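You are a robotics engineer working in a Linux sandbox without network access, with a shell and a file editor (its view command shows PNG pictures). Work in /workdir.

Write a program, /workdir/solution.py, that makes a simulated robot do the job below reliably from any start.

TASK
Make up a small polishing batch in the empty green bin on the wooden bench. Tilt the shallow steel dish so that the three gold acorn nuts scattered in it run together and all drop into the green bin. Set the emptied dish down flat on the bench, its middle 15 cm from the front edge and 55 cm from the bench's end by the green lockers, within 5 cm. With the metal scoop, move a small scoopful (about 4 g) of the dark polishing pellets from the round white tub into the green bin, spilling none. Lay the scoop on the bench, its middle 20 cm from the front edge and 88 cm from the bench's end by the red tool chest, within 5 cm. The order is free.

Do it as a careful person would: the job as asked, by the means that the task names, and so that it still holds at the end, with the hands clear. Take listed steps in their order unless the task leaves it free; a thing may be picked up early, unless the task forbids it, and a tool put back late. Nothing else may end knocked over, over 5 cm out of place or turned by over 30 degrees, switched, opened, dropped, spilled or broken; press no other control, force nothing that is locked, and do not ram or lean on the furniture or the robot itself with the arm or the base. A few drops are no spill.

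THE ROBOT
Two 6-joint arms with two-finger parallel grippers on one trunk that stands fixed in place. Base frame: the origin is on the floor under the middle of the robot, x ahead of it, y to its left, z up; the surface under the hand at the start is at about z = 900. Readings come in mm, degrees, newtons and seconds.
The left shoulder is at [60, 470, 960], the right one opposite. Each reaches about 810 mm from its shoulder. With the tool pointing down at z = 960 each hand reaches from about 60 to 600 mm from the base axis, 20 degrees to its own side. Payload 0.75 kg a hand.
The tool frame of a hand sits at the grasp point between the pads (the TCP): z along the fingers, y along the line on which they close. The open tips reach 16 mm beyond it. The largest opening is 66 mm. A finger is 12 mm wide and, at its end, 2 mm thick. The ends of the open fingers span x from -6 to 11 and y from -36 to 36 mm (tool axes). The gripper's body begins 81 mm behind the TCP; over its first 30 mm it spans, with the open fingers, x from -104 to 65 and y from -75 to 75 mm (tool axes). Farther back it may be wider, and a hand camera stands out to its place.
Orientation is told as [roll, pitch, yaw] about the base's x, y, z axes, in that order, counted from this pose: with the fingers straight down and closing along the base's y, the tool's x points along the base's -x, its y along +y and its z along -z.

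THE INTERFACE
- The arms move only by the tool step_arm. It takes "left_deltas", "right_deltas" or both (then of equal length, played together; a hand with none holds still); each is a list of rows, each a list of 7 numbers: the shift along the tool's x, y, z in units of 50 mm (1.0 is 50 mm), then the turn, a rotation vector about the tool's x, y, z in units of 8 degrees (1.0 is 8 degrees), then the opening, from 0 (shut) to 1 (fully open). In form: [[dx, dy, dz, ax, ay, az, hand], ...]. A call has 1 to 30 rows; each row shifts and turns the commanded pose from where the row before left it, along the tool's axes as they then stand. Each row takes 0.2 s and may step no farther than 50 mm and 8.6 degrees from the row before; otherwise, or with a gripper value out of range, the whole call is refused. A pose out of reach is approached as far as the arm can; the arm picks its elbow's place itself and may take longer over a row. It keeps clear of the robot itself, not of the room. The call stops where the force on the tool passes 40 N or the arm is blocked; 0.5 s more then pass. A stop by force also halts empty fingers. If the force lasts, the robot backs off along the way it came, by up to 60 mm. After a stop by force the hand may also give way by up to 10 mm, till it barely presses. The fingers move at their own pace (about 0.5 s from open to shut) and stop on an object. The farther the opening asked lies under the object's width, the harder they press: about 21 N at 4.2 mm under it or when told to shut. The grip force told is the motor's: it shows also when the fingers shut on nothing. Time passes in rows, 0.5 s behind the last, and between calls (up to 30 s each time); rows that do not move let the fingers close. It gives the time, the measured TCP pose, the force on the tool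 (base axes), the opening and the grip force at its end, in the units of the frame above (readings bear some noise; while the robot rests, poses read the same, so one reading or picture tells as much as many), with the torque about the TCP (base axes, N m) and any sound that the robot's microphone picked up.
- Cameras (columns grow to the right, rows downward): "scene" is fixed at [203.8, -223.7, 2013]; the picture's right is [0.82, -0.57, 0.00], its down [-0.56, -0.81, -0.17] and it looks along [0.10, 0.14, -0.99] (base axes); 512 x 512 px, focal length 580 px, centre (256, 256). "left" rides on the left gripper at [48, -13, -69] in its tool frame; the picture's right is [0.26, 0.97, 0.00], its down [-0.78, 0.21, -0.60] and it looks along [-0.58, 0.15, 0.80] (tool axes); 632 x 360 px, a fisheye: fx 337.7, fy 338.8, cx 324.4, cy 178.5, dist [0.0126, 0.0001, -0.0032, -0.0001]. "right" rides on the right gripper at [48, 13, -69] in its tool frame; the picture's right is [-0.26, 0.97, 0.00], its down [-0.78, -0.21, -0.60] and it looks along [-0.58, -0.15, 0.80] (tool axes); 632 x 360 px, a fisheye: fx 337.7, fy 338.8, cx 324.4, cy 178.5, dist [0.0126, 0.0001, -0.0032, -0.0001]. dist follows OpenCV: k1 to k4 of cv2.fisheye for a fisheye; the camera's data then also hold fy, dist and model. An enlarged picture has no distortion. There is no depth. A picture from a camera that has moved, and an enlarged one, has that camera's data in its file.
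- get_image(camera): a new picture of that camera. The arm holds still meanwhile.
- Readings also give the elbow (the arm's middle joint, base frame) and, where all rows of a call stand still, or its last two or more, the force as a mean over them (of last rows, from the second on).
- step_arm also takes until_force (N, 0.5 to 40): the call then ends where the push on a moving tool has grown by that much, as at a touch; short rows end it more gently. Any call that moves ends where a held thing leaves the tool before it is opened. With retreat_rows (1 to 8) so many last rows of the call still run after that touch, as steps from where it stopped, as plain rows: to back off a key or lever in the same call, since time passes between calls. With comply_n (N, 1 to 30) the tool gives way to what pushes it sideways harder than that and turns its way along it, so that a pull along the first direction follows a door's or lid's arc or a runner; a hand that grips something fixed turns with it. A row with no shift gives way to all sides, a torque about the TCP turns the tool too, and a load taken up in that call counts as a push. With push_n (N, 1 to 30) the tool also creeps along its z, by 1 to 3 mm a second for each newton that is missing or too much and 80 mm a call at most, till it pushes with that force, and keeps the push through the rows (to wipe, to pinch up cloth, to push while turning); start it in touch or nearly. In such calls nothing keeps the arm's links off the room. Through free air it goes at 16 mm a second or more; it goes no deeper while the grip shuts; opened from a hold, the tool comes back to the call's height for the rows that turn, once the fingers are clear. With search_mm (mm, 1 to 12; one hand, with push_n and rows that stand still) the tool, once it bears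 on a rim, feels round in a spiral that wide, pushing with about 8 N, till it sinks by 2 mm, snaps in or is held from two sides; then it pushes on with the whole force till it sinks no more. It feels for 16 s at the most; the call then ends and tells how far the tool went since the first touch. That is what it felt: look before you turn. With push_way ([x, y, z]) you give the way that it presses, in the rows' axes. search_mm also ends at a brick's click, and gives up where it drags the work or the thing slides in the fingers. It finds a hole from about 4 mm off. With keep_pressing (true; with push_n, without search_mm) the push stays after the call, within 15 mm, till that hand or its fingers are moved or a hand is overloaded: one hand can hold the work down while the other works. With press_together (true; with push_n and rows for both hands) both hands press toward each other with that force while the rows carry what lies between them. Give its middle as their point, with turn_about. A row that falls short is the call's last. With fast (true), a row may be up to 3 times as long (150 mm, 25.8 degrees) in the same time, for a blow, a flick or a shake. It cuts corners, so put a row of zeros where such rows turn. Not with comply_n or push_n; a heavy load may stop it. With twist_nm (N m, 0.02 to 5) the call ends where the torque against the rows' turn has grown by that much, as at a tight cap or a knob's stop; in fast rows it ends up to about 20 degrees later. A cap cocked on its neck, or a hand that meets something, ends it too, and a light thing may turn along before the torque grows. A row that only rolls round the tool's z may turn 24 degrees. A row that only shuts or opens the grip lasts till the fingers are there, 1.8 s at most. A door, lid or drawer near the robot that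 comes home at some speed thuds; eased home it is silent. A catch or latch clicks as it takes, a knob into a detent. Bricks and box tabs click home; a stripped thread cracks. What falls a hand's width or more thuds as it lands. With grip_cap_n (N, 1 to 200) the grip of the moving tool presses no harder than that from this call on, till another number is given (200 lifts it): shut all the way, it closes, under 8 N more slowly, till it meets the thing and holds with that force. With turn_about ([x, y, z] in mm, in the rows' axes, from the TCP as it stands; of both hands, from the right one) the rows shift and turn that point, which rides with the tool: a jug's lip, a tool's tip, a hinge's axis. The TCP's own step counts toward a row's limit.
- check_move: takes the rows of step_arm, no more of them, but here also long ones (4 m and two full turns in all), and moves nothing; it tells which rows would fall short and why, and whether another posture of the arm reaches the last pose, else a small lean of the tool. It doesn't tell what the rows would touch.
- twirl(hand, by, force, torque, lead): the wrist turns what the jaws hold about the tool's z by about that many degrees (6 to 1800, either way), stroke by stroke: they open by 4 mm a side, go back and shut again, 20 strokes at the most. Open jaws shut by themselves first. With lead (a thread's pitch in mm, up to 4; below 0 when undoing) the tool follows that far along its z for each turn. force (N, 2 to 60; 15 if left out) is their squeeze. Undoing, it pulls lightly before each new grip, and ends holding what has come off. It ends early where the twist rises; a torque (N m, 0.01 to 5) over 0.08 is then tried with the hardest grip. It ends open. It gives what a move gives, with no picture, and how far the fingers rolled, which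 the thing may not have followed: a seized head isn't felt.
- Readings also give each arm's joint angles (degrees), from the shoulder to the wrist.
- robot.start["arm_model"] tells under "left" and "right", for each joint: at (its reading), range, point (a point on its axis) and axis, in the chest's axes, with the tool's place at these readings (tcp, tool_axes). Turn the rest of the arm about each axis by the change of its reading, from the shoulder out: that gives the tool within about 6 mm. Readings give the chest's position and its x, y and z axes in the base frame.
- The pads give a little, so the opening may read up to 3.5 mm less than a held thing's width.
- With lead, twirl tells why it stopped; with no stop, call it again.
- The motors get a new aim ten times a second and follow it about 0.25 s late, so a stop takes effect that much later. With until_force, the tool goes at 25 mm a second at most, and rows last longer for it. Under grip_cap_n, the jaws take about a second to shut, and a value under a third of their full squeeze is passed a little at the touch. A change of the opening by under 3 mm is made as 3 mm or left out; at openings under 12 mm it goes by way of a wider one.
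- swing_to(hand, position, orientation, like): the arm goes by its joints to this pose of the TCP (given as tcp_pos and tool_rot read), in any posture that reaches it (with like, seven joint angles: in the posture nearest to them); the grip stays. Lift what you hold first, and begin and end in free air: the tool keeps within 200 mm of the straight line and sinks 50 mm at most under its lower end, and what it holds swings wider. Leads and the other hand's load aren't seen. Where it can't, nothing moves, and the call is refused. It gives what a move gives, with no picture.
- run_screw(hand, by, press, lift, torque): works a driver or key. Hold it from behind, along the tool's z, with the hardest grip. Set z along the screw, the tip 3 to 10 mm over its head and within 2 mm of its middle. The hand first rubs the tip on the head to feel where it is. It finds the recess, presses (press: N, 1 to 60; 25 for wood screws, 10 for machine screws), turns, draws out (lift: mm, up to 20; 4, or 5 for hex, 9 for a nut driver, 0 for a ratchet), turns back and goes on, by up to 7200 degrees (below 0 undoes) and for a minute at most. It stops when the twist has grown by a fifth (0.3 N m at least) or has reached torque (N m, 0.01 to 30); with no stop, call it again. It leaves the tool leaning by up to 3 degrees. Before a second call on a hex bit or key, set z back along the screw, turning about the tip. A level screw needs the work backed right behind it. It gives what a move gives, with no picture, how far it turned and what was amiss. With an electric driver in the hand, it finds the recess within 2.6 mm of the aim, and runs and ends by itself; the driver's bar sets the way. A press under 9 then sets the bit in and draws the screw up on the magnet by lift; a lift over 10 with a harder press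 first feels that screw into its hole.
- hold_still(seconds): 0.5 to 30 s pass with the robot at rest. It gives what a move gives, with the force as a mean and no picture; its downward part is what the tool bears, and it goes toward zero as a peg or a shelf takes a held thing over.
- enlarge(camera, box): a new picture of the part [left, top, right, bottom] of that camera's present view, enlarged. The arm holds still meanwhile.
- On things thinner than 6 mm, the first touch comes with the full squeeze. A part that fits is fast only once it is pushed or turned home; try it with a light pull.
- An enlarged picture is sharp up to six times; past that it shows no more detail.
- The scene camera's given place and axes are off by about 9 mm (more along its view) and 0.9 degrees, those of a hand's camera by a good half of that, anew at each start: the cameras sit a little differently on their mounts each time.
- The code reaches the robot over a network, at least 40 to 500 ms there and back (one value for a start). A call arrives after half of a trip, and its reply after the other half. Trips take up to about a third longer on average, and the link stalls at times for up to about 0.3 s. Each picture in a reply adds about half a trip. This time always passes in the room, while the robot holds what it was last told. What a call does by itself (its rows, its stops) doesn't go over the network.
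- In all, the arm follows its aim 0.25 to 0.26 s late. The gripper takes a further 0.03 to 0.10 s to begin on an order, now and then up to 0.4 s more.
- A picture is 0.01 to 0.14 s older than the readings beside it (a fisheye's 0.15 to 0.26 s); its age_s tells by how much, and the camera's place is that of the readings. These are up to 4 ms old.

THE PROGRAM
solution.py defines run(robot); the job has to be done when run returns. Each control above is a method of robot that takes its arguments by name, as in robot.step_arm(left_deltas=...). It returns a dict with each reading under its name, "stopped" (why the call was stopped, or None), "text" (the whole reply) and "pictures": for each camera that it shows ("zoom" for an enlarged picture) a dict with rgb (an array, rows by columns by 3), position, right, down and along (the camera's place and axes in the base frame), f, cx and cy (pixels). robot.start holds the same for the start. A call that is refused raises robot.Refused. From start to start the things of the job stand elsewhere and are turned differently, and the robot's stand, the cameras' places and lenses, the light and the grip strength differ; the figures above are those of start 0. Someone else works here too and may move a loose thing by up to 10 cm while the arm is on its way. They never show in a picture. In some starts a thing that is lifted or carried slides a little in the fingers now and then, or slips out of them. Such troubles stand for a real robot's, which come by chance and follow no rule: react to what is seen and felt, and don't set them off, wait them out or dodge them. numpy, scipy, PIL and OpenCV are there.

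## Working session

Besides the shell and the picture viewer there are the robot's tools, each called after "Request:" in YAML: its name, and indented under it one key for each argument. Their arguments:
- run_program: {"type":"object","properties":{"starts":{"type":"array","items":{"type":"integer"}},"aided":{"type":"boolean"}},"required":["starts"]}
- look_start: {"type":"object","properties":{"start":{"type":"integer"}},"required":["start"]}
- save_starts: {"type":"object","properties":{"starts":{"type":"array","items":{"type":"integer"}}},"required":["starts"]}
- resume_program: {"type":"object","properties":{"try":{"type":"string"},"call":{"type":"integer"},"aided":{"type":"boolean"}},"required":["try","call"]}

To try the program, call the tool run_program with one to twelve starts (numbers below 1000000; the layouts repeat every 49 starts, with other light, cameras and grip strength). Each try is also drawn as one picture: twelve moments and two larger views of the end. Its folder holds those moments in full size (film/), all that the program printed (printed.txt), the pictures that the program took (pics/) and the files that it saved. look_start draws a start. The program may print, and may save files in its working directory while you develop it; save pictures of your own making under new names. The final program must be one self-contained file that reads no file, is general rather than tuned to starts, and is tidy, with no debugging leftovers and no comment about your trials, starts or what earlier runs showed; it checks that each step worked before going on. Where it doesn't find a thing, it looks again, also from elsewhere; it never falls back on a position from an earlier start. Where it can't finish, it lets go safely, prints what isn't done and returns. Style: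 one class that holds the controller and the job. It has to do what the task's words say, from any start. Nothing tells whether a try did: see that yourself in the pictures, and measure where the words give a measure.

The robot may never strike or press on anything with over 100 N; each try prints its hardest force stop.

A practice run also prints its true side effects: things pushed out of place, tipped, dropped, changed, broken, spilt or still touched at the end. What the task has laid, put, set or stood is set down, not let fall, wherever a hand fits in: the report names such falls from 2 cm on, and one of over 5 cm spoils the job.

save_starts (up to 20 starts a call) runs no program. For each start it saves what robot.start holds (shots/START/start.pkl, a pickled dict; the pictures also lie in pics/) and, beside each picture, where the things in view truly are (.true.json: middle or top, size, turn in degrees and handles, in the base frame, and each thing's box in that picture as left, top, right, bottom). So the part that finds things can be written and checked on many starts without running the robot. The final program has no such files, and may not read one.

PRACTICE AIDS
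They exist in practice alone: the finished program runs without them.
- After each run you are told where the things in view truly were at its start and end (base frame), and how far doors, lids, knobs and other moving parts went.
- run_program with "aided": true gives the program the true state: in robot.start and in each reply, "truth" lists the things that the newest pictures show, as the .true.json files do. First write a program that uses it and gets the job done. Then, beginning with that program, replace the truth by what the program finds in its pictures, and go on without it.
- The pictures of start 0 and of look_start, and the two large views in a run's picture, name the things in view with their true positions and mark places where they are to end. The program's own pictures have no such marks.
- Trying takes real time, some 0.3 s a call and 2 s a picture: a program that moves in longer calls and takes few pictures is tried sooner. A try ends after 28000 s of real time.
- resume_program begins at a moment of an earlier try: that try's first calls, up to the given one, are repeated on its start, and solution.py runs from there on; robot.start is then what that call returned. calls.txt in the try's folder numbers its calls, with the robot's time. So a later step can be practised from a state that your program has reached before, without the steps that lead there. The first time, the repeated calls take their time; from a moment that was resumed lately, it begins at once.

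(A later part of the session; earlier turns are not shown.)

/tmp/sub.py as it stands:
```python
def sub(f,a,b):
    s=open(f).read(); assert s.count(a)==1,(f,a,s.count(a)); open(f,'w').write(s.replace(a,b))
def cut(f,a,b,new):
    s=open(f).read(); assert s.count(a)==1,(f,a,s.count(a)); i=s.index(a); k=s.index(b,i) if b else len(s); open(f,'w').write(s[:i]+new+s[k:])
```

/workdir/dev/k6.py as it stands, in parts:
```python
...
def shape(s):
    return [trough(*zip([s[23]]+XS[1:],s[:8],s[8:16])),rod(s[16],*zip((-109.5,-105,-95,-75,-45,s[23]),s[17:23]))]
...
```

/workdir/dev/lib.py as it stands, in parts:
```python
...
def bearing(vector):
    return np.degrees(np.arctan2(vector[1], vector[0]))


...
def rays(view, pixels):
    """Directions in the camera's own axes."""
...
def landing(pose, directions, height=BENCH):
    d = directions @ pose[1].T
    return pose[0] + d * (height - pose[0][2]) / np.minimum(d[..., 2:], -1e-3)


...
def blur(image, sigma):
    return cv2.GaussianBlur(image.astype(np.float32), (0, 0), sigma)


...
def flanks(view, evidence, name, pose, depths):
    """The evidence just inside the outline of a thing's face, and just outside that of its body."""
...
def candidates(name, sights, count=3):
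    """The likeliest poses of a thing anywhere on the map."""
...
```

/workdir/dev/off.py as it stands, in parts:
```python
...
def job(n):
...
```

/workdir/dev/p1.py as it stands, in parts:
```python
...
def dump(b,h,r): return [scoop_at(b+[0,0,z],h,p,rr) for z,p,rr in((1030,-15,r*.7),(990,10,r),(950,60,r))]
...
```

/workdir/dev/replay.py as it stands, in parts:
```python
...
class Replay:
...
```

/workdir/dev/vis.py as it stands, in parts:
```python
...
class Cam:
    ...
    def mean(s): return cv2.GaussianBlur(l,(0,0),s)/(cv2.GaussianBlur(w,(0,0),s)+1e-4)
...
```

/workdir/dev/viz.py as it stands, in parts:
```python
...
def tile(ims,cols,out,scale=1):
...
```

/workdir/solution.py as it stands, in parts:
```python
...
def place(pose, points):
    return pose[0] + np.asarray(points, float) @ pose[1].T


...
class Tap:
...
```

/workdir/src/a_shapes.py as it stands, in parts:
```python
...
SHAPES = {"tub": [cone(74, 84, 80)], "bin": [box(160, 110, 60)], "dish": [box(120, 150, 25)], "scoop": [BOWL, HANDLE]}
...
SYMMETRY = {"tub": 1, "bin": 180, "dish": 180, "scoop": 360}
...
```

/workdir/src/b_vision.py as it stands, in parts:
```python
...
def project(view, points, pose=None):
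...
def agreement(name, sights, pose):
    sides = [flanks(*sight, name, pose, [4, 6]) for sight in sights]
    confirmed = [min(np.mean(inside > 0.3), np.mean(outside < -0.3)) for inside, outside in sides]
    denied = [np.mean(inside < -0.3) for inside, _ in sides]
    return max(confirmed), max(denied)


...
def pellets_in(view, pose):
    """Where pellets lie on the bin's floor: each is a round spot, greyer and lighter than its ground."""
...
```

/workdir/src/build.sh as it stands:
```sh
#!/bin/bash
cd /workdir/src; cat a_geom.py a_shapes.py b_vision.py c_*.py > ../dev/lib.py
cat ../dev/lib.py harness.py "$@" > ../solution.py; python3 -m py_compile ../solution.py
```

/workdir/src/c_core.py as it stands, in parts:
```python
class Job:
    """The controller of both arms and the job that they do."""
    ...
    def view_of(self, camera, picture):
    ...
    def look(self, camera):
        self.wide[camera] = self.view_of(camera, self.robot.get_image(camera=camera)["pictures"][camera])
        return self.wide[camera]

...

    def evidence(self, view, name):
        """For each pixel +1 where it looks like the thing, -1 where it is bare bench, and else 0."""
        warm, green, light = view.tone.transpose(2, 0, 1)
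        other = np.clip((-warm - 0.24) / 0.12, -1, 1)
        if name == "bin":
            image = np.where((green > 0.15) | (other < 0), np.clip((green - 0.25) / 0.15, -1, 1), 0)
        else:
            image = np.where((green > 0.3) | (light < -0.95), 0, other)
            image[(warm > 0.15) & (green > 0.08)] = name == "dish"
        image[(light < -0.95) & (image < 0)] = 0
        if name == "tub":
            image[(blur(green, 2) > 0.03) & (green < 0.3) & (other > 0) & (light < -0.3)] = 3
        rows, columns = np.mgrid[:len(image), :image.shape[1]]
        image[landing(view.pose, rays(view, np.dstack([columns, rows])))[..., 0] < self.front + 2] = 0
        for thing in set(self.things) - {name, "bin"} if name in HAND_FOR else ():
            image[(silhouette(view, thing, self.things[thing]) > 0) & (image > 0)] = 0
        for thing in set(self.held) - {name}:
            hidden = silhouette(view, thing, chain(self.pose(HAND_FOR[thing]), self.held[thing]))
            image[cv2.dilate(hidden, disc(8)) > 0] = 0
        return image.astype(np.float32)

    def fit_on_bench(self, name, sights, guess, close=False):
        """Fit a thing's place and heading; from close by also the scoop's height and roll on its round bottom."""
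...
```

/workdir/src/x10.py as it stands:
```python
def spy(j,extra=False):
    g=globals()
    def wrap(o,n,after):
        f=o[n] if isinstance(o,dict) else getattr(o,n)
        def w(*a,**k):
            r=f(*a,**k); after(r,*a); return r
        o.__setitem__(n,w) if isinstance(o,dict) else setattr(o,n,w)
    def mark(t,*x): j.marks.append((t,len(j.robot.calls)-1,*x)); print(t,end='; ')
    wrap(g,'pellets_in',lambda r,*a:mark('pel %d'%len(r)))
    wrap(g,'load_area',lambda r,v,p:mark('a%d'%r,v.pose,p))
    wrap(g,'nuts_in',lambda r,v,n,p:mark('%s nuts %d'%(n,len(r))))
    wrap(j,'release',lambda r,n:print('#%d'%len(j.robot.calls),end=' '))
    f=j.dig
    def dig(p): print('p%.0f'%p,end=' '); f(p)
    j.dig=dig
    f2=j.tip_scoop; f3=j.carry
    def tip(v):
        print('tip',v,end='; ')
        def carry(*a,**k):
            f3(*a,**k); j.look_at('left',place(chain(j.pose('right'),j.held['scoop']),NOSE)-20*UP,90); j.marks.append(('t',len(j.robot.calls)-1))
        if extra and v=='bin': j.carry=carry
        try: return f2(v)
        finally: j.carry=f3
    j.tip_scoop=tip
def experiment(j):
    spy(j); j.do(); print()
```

View /workdir/dev/m2.png

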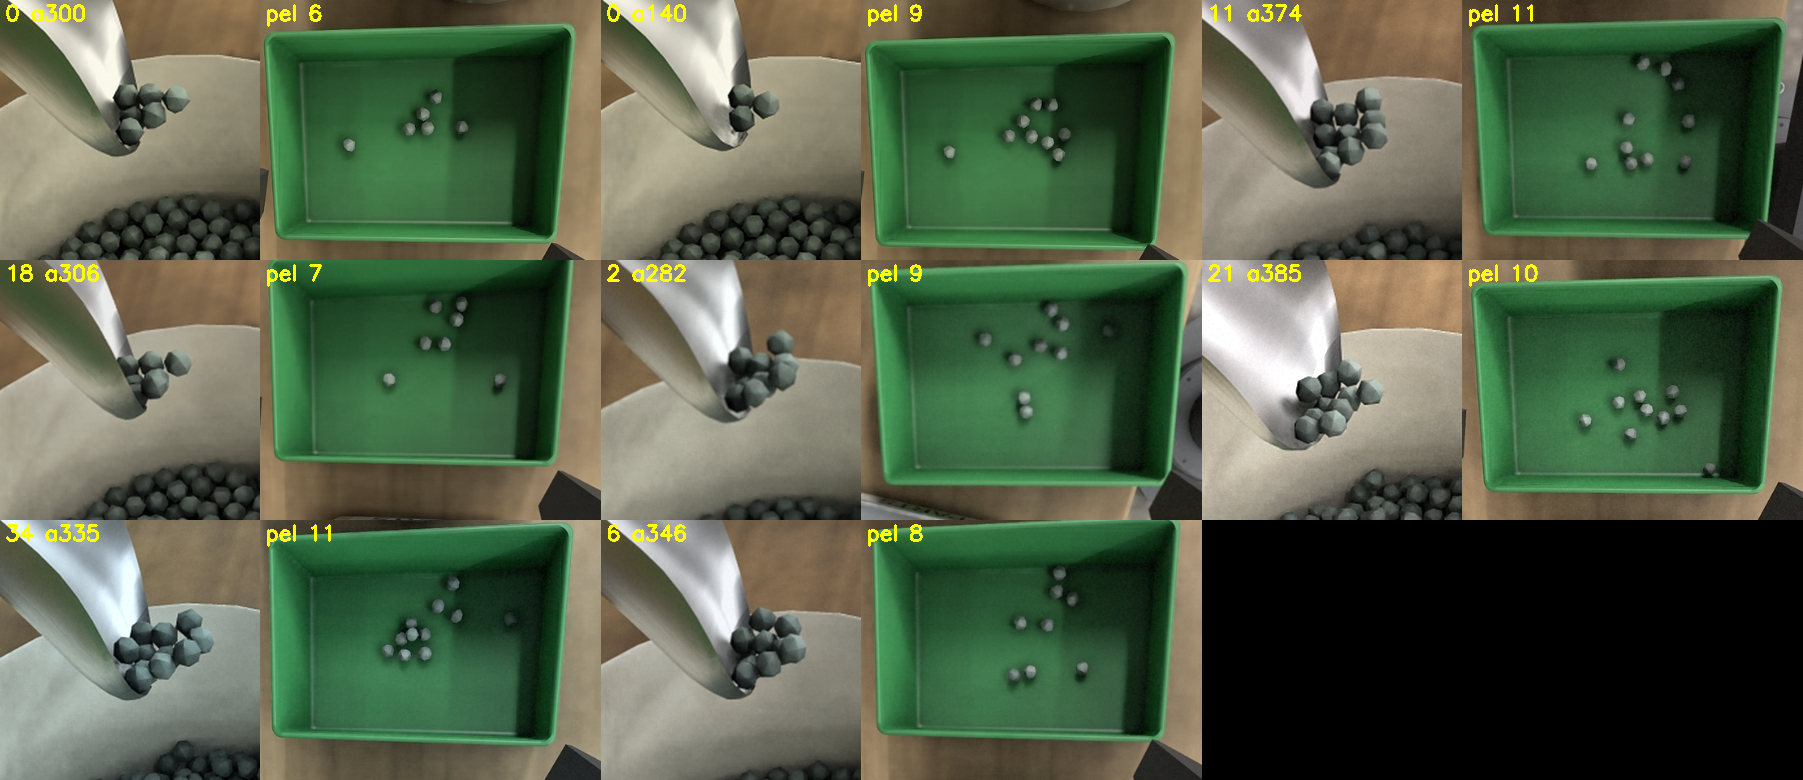

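View /workdir/dev/m.png

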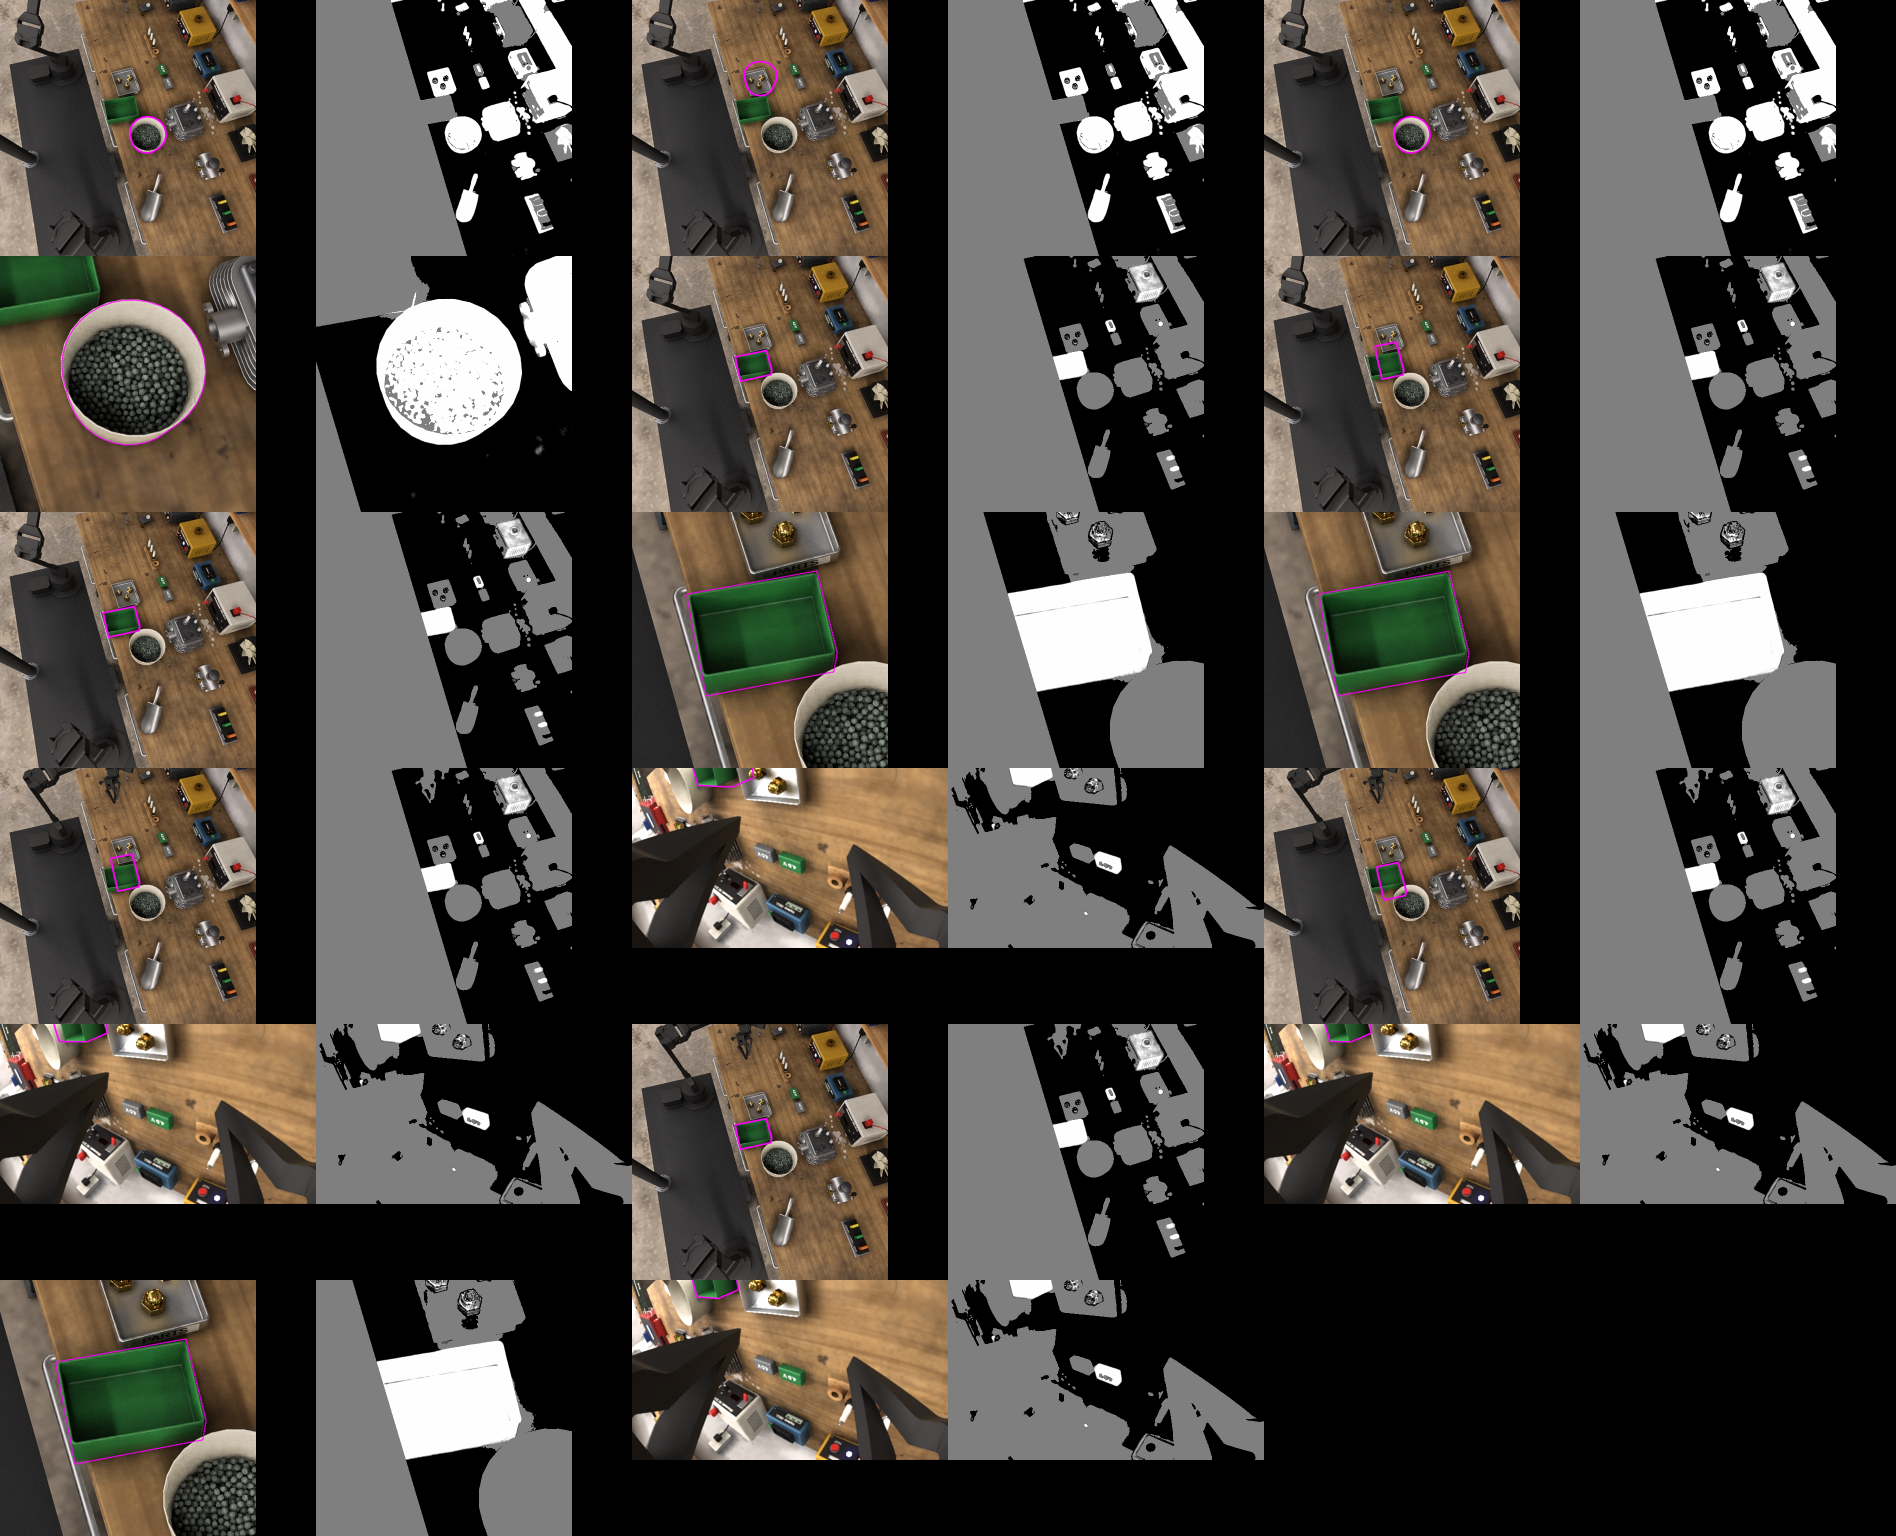

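```bash
cd /workdir/src; python3 - <<'E'
import sys; sys.path.insert(0,'/tmp')
from sub import *
cut('c_core.py','    def evidence(','        for thing in set(self.things) - {name, "bin"}','''    def evidence(self, view, name):
        """For each pixel +1 where it looks like the thing, -1 where it is bare bench, and else 0."""
        warm, green, light = view.tone.transpose(2, 0, 1)
        rows, columns = np.mgrid[:len(warm), :warm.shape[1]]
        off_bench = landing(view.pose, rays(view, np.dstack([columns, rows])))[..., 0] < self.front + 2
        other = np.clip((-warm - 0.24) / 0.12, -1, 1)
        if name == "bin":
            image = np.where((green > 0.15) | (other < 0), np.clip((green - 0.25) / 0.15, -1, 1), 0)
            off_bench &= image < 0
        else:
            image = np.where((green > 0.3) | (light < -0.95), 0, other)
            image[(warm > 0.15) & (green > 0.08)] = name == "dish"
        if name == "tub":
            image[(blur(green, 2) > 0.03) & (green < 0.3) & (other > 0) & (light < -0.3)] = 3
        image[off_bench | (light < -0.95) & (image < 0)] = 0
''')
E
./build.sh x10.py; cd ../dev; cat > q13.py <<'E'
from off import *
import sys,glob,os
from replay import Replay
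out=[]
def stats(j,v,tr,tag):
    j.things={}
    for name in SHAPES:
        e=j.evidence(v,name); S=[(v,e)]; seen=[]
        for g in candidates(name,S):
            p,c,d=j.fit_on_bench(name,S,g)
            if any(np.linalg.norm(p[0]-q)<8 for q in seen): continue
            seen.append(p[0]); i,o=flanks(v,np.minimum(e,1),name,p,[4,6])
            dist=np.linalg.norm(p[0][:2]-tr[name][0][:2]); da=abs((bearing(p[1][:,0])-bearing(tr[name][1][:,0])+SYMMETRY[name]/2)%SYMMETRY[name]-SYMMETRY[name]/2)
            ok=dist<(40 if tag[0]=='s' else 22) and da<15
            out.append((tag,name,ok,np.mean(i>.3),np.mean(o<-.3),np.mean(i<-.3),np.mean(o>.3),p[0][0]-j.front,dist))
        j.things[name]=tr[name] if tag[0]!='s' else next((( q,tr[name][1]) for q in seen if np.linalg.norm(q[:2]-tr[name][0][:2])<40),tr[name])
if sys.argv[1]=='s':
  for n in range(49):
    j=job(n); stats(j,j.look('scene'),dict(j.things),'s%d'%n)
else:
  done=set()
  for p in sorted(glob.glob('/workdir/runs/0[23][0-9]_*'))[::-1]:
    run=os.path.basename(p); n=int(run[9:])
    if run<'022' or n in done: continue
    done.add(n); tr=job(n%49).things
    r=Replay(run); j=Job(r); j.__dict__.update({k:v for k,v in r.D['state'].items() if v is not None and k!='held'}); j.front=job(n%49).front
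    cs=[c for c in r.calls if c[0]=='get_image' and c[1]['camera']=='scene']
    stats(j,j.view_of('scene',cs[1][2]['pictures']['scene']),tr,run)
pickle.dump(out,open('acc_%s.pkl'%sys.argv[1],'wb'))
E
(python3 q13.py s & python3 q13.py r; wait); cat > q14.py <<'E'
import pickle,numpy as np
O=pickle.load(open('acc_s.pkl','rb'))+pickle.load(open('acc_r.pkl','rb'))
f=lambda o:'%s(%.2f %.2f %.2f %.2f x%d d%d)'%(o[0],*o[3:])
for name in('tub','bin','dish','scoop'):
    T=[o for o in O if o[1]==name and o[2]]; F=[o for o in O if o[1]==name and not o[2]]
    sc=lambda o:o[3]-o[5]-o[6]
    print(name,len(T),len(F),'true b pct',np.percentile([o[4] for o in T],[0,5,25,50]).round(2),'score',np.percentile([sc(o) for o in T],[0,5,25,50]).round(2))
    print('  worst true',*map(f,sorted(T,key=sc)[:8])); print('  best false',*map(f,sorted(F,key=sc)[::-1][:8]))
E
python3 q14.py
```

```text
tub 66 103 true b pct [0.36 0.44 0.51 0.6 ] score [-0.07  0.54  0.7   0.76]
  worst true s18(0.46 0.36 0.30 0.23 x101 d19) s3(0.64 0.53 0.00 0.15 x107 d9) s28(1.00 0.46 0.00 0.46 x119 d31) s17(0.95 0.42 0.00 0.41 x163 d12) s22(0.89 0.48 0.00 0.34 x88 d9) s0(1.00 0.51 0.00 0.42 x93 d7) s11(0.67 0.45 0.00 0.08 x88 d6) s21(1.00 0.51 0.00 0.41 x100 d34)
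  best false 031_start39(0.97 0.38 0.02 0.59 x337 d200) s5(0.96 0.38 0.03 0.59 x324 d211) s8(0.97 0.33 0.02 0.60 x330 d185) s27(0.93 0.33 0.03 0.60 x349 d273) 032_start11(0.92 0.34 0.04 0.60 x337 d244) s44(0.89 0.40 0.07 0.54 x334 d201) 030_start48(0.94 0.26 0.01 0.67 x343 d269) 026_start9(0.89 0.38 0.09 0.55 x342 d229)
bin 66 69 true b pct [0.41 0.45 0.64 0.74] score [0.22 0.6  0.85 0.95]
  worst true s1(0.70 0.41 0.21 0.26 x93 d28) s14(0.65 0.52 0.16 0.21 x88 d35) s3(0.70 0.41 0.03 0.22 x73 d20) s37(0.75 0.78 0.17 0.00 x164 d27) s6(0.76 0.75 0.08 0.01 x134 d9) s41(0.77 0.74 0.10 0.00 x102 d14) s24(0.76 0.60 0.07 0.00 x105 d8) 032_start6(0.79 0.68 0.05 0.03 x142 d3)
  best false s21(0.98 0.89 0.00 0.03 x180 d41) s15(0.63 0.18 0.03 0.21 x147 d25) 030_start33(0.61 0.52 0.02 0.21 x168 d34) s8(0.65 0.37 0.07 0.21 x61 d51) s0(0.61 0.43 0.03 0.22 x114 d31) 032_start0(0.60 0.41 0.03 0.21 x114 d35) s4(0.62 0.55 0.04 0.22 x118 d48) 032_start34(0.62 0.56 0.06 0.20 x164 d38)
dish 64 131 true b pct [0.4  0.53 0.64 0.8 ] score [0.55 0.72 0.9  0.98]
  worst true 032_start2(0.99 0.53 0.01 0.42 x143 d6) s21(0.99 0.54 0.00 0.42 x177 d37) s2(0.99 0.52 0.01 0.37 x141 d14) s1(0.99 0.40 0.00 0.27 x136 d9) s43(0.99 0.62 0.00 0.25 x125 d21) s40(0.99 0.58 0.01 0.22 x164 d24) 032_start6(0.99 0.72 0.00 0.19 x139 d1) 032_start21(0.99 0.80 0.00 0.18 x142 d4)
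  best false s28(1.00 0.57 0.00 0.18 x113 d42) s6(0.89 0.41 0.10 0.41 x359 d391) 030_start16(0.91 0.51 0.07 0.46 x370 d406) s16(0.90 0.51 0.07 0.45 x370 d390) s19(0.88 0.45 0.09 0.41 x365 d393) s37(0.88 0.45 0.09 0.41 x384 d426) 032_start6(0.89 0.38 0.08 0.45 x369 d407) 026_start9(0.90 0.44 0.08 0.44 x365 d404)
scoop 64 131 true b pct [0.41 0.52 0.69 0.75] score [0.55 0.63 0.79 0.9 ]
  worst true s32(0.76 0.74 0.20 0.01 x180 d20) 029_start24(0.94 0.50 0.00 0.38 x109 d10) s45(0.77 0.94 0.18 0.01 x95 d21) s22(0.94 0.57 0.00 0.31 x167 d4) s24(0.99 0.52 0.00 0.35 x117 d9) s25(0.99 0.63 0.01 0.31 x167 d31) s46(0.99 0.64 0.01 0.30 x142 d15) 032_start6(0.99 0.41 0.01 0.29 x199 d2)
  best false s3(0.90 0.31 0.00 0.35 x102 d62) s13(0.56 0.59 0.09 0.08 x39 d82) 022_start13(0.55 0.59 0.10 0.07 x41 d80) 032_start28(0.62 0.60 0.14 0.12 x39 d77) s5(0.68 0.71 0.20 0.15 x129 d87) s2(0.76 0.57 0.23 0.20 x124 d61) 032_start2(0.75 0.58 0.24 0.20 x140 d62) s27(0.74 0.55 0.23 0.20 x164 d55)
```

```bash
cd /workdir/src; python3 - <<'E'
import sys; sys.path.insert(0,'/tmp')
from sub import *
sub('b_vision.py','min(np.mean(inside > 0.3), np.mean(outside < -0.3))','min(np.mean(inside > 0.3), np.mean(1 - outside) / 2)')
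sub('b_vision.py','sides = [flanks(*sight, name, pose, [4, 6]) for sight in sights]','sides = [flanks(view, np.minimum(evidence, 1), name, pose, [4, 6]) for view, evidence in sights]')
E
sed -i 's/sides = \[flanks(view, np.minimum(evidence, 1), name, pose, \[4, 6\]) for view, evidence in sights\]/sides = [flanks(*sight, name, pose, [4, 6]) for sight in sights]/' b_vision.py
./build.sh x10.py; cd ../dev; cat cnt_data.py r32.py; cat > cnt2.py <<'E'
# collect (view, pose) of every pellet count by replaying the runs with their own code
import sys,types,pickle,glob,os,numpy as np
from replay import Replay
out=pickle.load(open('cnt2.pkl','rb')) if os.path.exists('cnt2.pkl') else {}
for pat in sys.argv[1:]:
  for run in sorted(os.path.basename(p) for p in glob.glob('/workdir/runs/'+pat)):
    if run in out: continue
    M=types.ModuleType('m'); exec(open(f'/workdir/runs/{run}/solution.py').read(),M.__dict__); M.print=lambda *a,**k:None
    r=Replay(run); j=M.Job(M.Tap(r)); j.marks=[]; f=M.pellets_in; L=out[run]=[]
    def pin(v,p):
        res=f(v,p); w=types.SimpleNamespace(**{k:x for k,x in v.__dict__.items() if k!='tone'}); L.append((w,p,len(res))); return res
    M.pellets_in=pin
    def stop(): raise KeyboardInterrupt
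    j.add_nuts=stop
    try: M.experiment(j)
    except (KeyboardInterrupt,RuntimeError): pass
pickle.dump(out,open('cnt2.pkl','wb'))
E
time python3 cnt2.py '030*' '032*'
cat > q15.py <<'E'
from replay import *
C=pickle.load(open('cnt2.pkl','rb')); ims=[]
for run,L in C.items():
    v,p,n=L[0]; P=pellets_in(v,p)
    if len(P):
        print(run,P); im=np.uint8(255*(v.rgb/255.)**.6)
        for u in project(v,place(p,P)): cv2.circle(im,tuple(u.astype(int)),20,(255,0,255),1)
        ims.append(im)
tile(ims,3,'m.png',1)
E
rm -f m.png; python3 q15.py
```

```text
# collect rectified bin floors from runs -> cnt.pkl
from replay import *
import sys,glob,os,gc
db=pickle.load(open('cnt.pkl','rb')) if os.path.exists('cnt.pkl') else {}
for pat in sys.argv[1:]:
  for run in sorted(os.path.basename(p) for p in glob.glob('/workdir/runs/'+pat)):
    j,V,D=views(run); j.held={}
    for name,i in D['marks']:
        if name=='top' or name.startswith('pel') or 'bin nuts' in name:
            v=[v for v in V if v.i<=i+1 and v.camera=='left' and v.zoom][-1]
            t=v.tr['finished bin'][0]; guess=(np.array([*t['centre'][:2],900.]),rz(t['yaw']+90))
            pose,*q=j.fit_on_bench('bin',[(v,j.evidence(v,'bin'))],guess)
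            db[run,v.i,'nuts' if 'nuts' in name else 'pel']=(SimpleNamespace(**{k:getattr(v,k) for k in('rgb','pose','focal','centre','dist')}),j.wood['left'],pose)
    del j,V,D; gc.collect()
pickle.dump(db,open('cnt.pkl','wb')); print(len(db))
from replay import *
import sys
db=pickle.load(open('cnt.pkl','rb')); ims=[]; kind=sys.argv[2] if len(sys.argv)>2 else 'pel'
for key,(v,wood,pose) in db.items():
    if key[2]!=kind or not key[0].startswith(tuple(sys.argv[1].split(','))): continue
    P=pellets_in(v,pose) if kind=='pel' else nuts_in(v,'bin',pose)
    grid=floor_of('bin',7 if kind=='pel' else 18); im=np.dstack([sample(v,v.rgb[...,k],place(pose,grid)) for k in range(3)])
    im=np.uint8(255*np.clip(im/140,0,1)**.5)
    for p in P: cv2.circle(im,tuple(int(a) for a in 2*(p-grid[0,0])[1::-1]),2,(255,0,255),-1)
    cv2.putText(im,'%s: %d'%(key[0][9:],len(P)),(5,170),0,.6,(255,255,0),2); ims.append(im)
tile(ims,min(len(ims),12),'m.png',.73)
032_start11 [[-59.  49.   7.]]
032_start2 [[-55.5  49.    7. ]]
real	2m38.027s
user	2m36.754s
sys	0m6.996s
Traceback (most recent call last):
  File "/workdir/dev/q15.py", line 4, in <module>
    v,p,n=L[0]; P=pellets_in(v,p)
          ~^^^
IndexError: list index out of range
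```

View /workdir/dev/m.png

```text
The path /workdir/dev/m.png does not exist. Please provide a valid path.
```

```bash
cd /workdir/dev; cat > q15.py <<'E'
from replay import *
C=pickle.load(open('cnt2.pkl','rb')); ims=[]
for run,L in C.items():
  for v,p,n in L:
    P=pellets_in(v,p); E=P[(np.abs(P[:,0])>70)|(np.abs(P[:,1])>46)]
    if len(E):
        print(run,n,E); im=np.uint8(255*(v.rgb/255.)**.6)
        for u in project(v,place(p,E)): cv2.circle(im,tuple(u.astype(int)),20,(255,0,255),1)
        h,w=im.shape[:2]; ims.append(im[h//2-190:h//2+190,w//2-230:w//2+230])
tile(ims[:12],4,'m.png',1)
E
rm -f m.png; python3 q15.py
```

```text
030_start2 1 [[-54.  49.   7.]]
030_start21 2 [[-60.5  49.5   7. ]]
030_start33 5 [[  0.5 -48.    7. ]]
030_start33 5 [[  1.5 -48.5   7. ]]
030_start33 5 [[  0.5 -48.    7. ]]
030_start33 10 [[ -0.5 -47.    7. ]]
030_start34 8 [[-18. -47.   7.]]
030_start39 1 [[-61.5  52.    7. ]]
030_start39 16 [[-11.5 -48.    7. ]]
030_start6 6 [[-25.  -47.5   7. ]]
030_start6 6 [[-24.5 -48.5   7. ]]
030_start6 6 [[-25. -48.   7.]]
030_start6 8 [[-25.5 -48.    7. ]
 [ 77.   53.    7. ]]
032_start11 1 [[-59.  49.   7.]]
032_start11 1 [[-59.  49.   7.]]
032_start11 11 [[-59.   49.    7. ]
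 [-13.  -47.5   7. ]]
032_start2 1 [[-55.5  49.    7. ]]
032_start2 9 [[-15.5 -48.5   7. ]]
```

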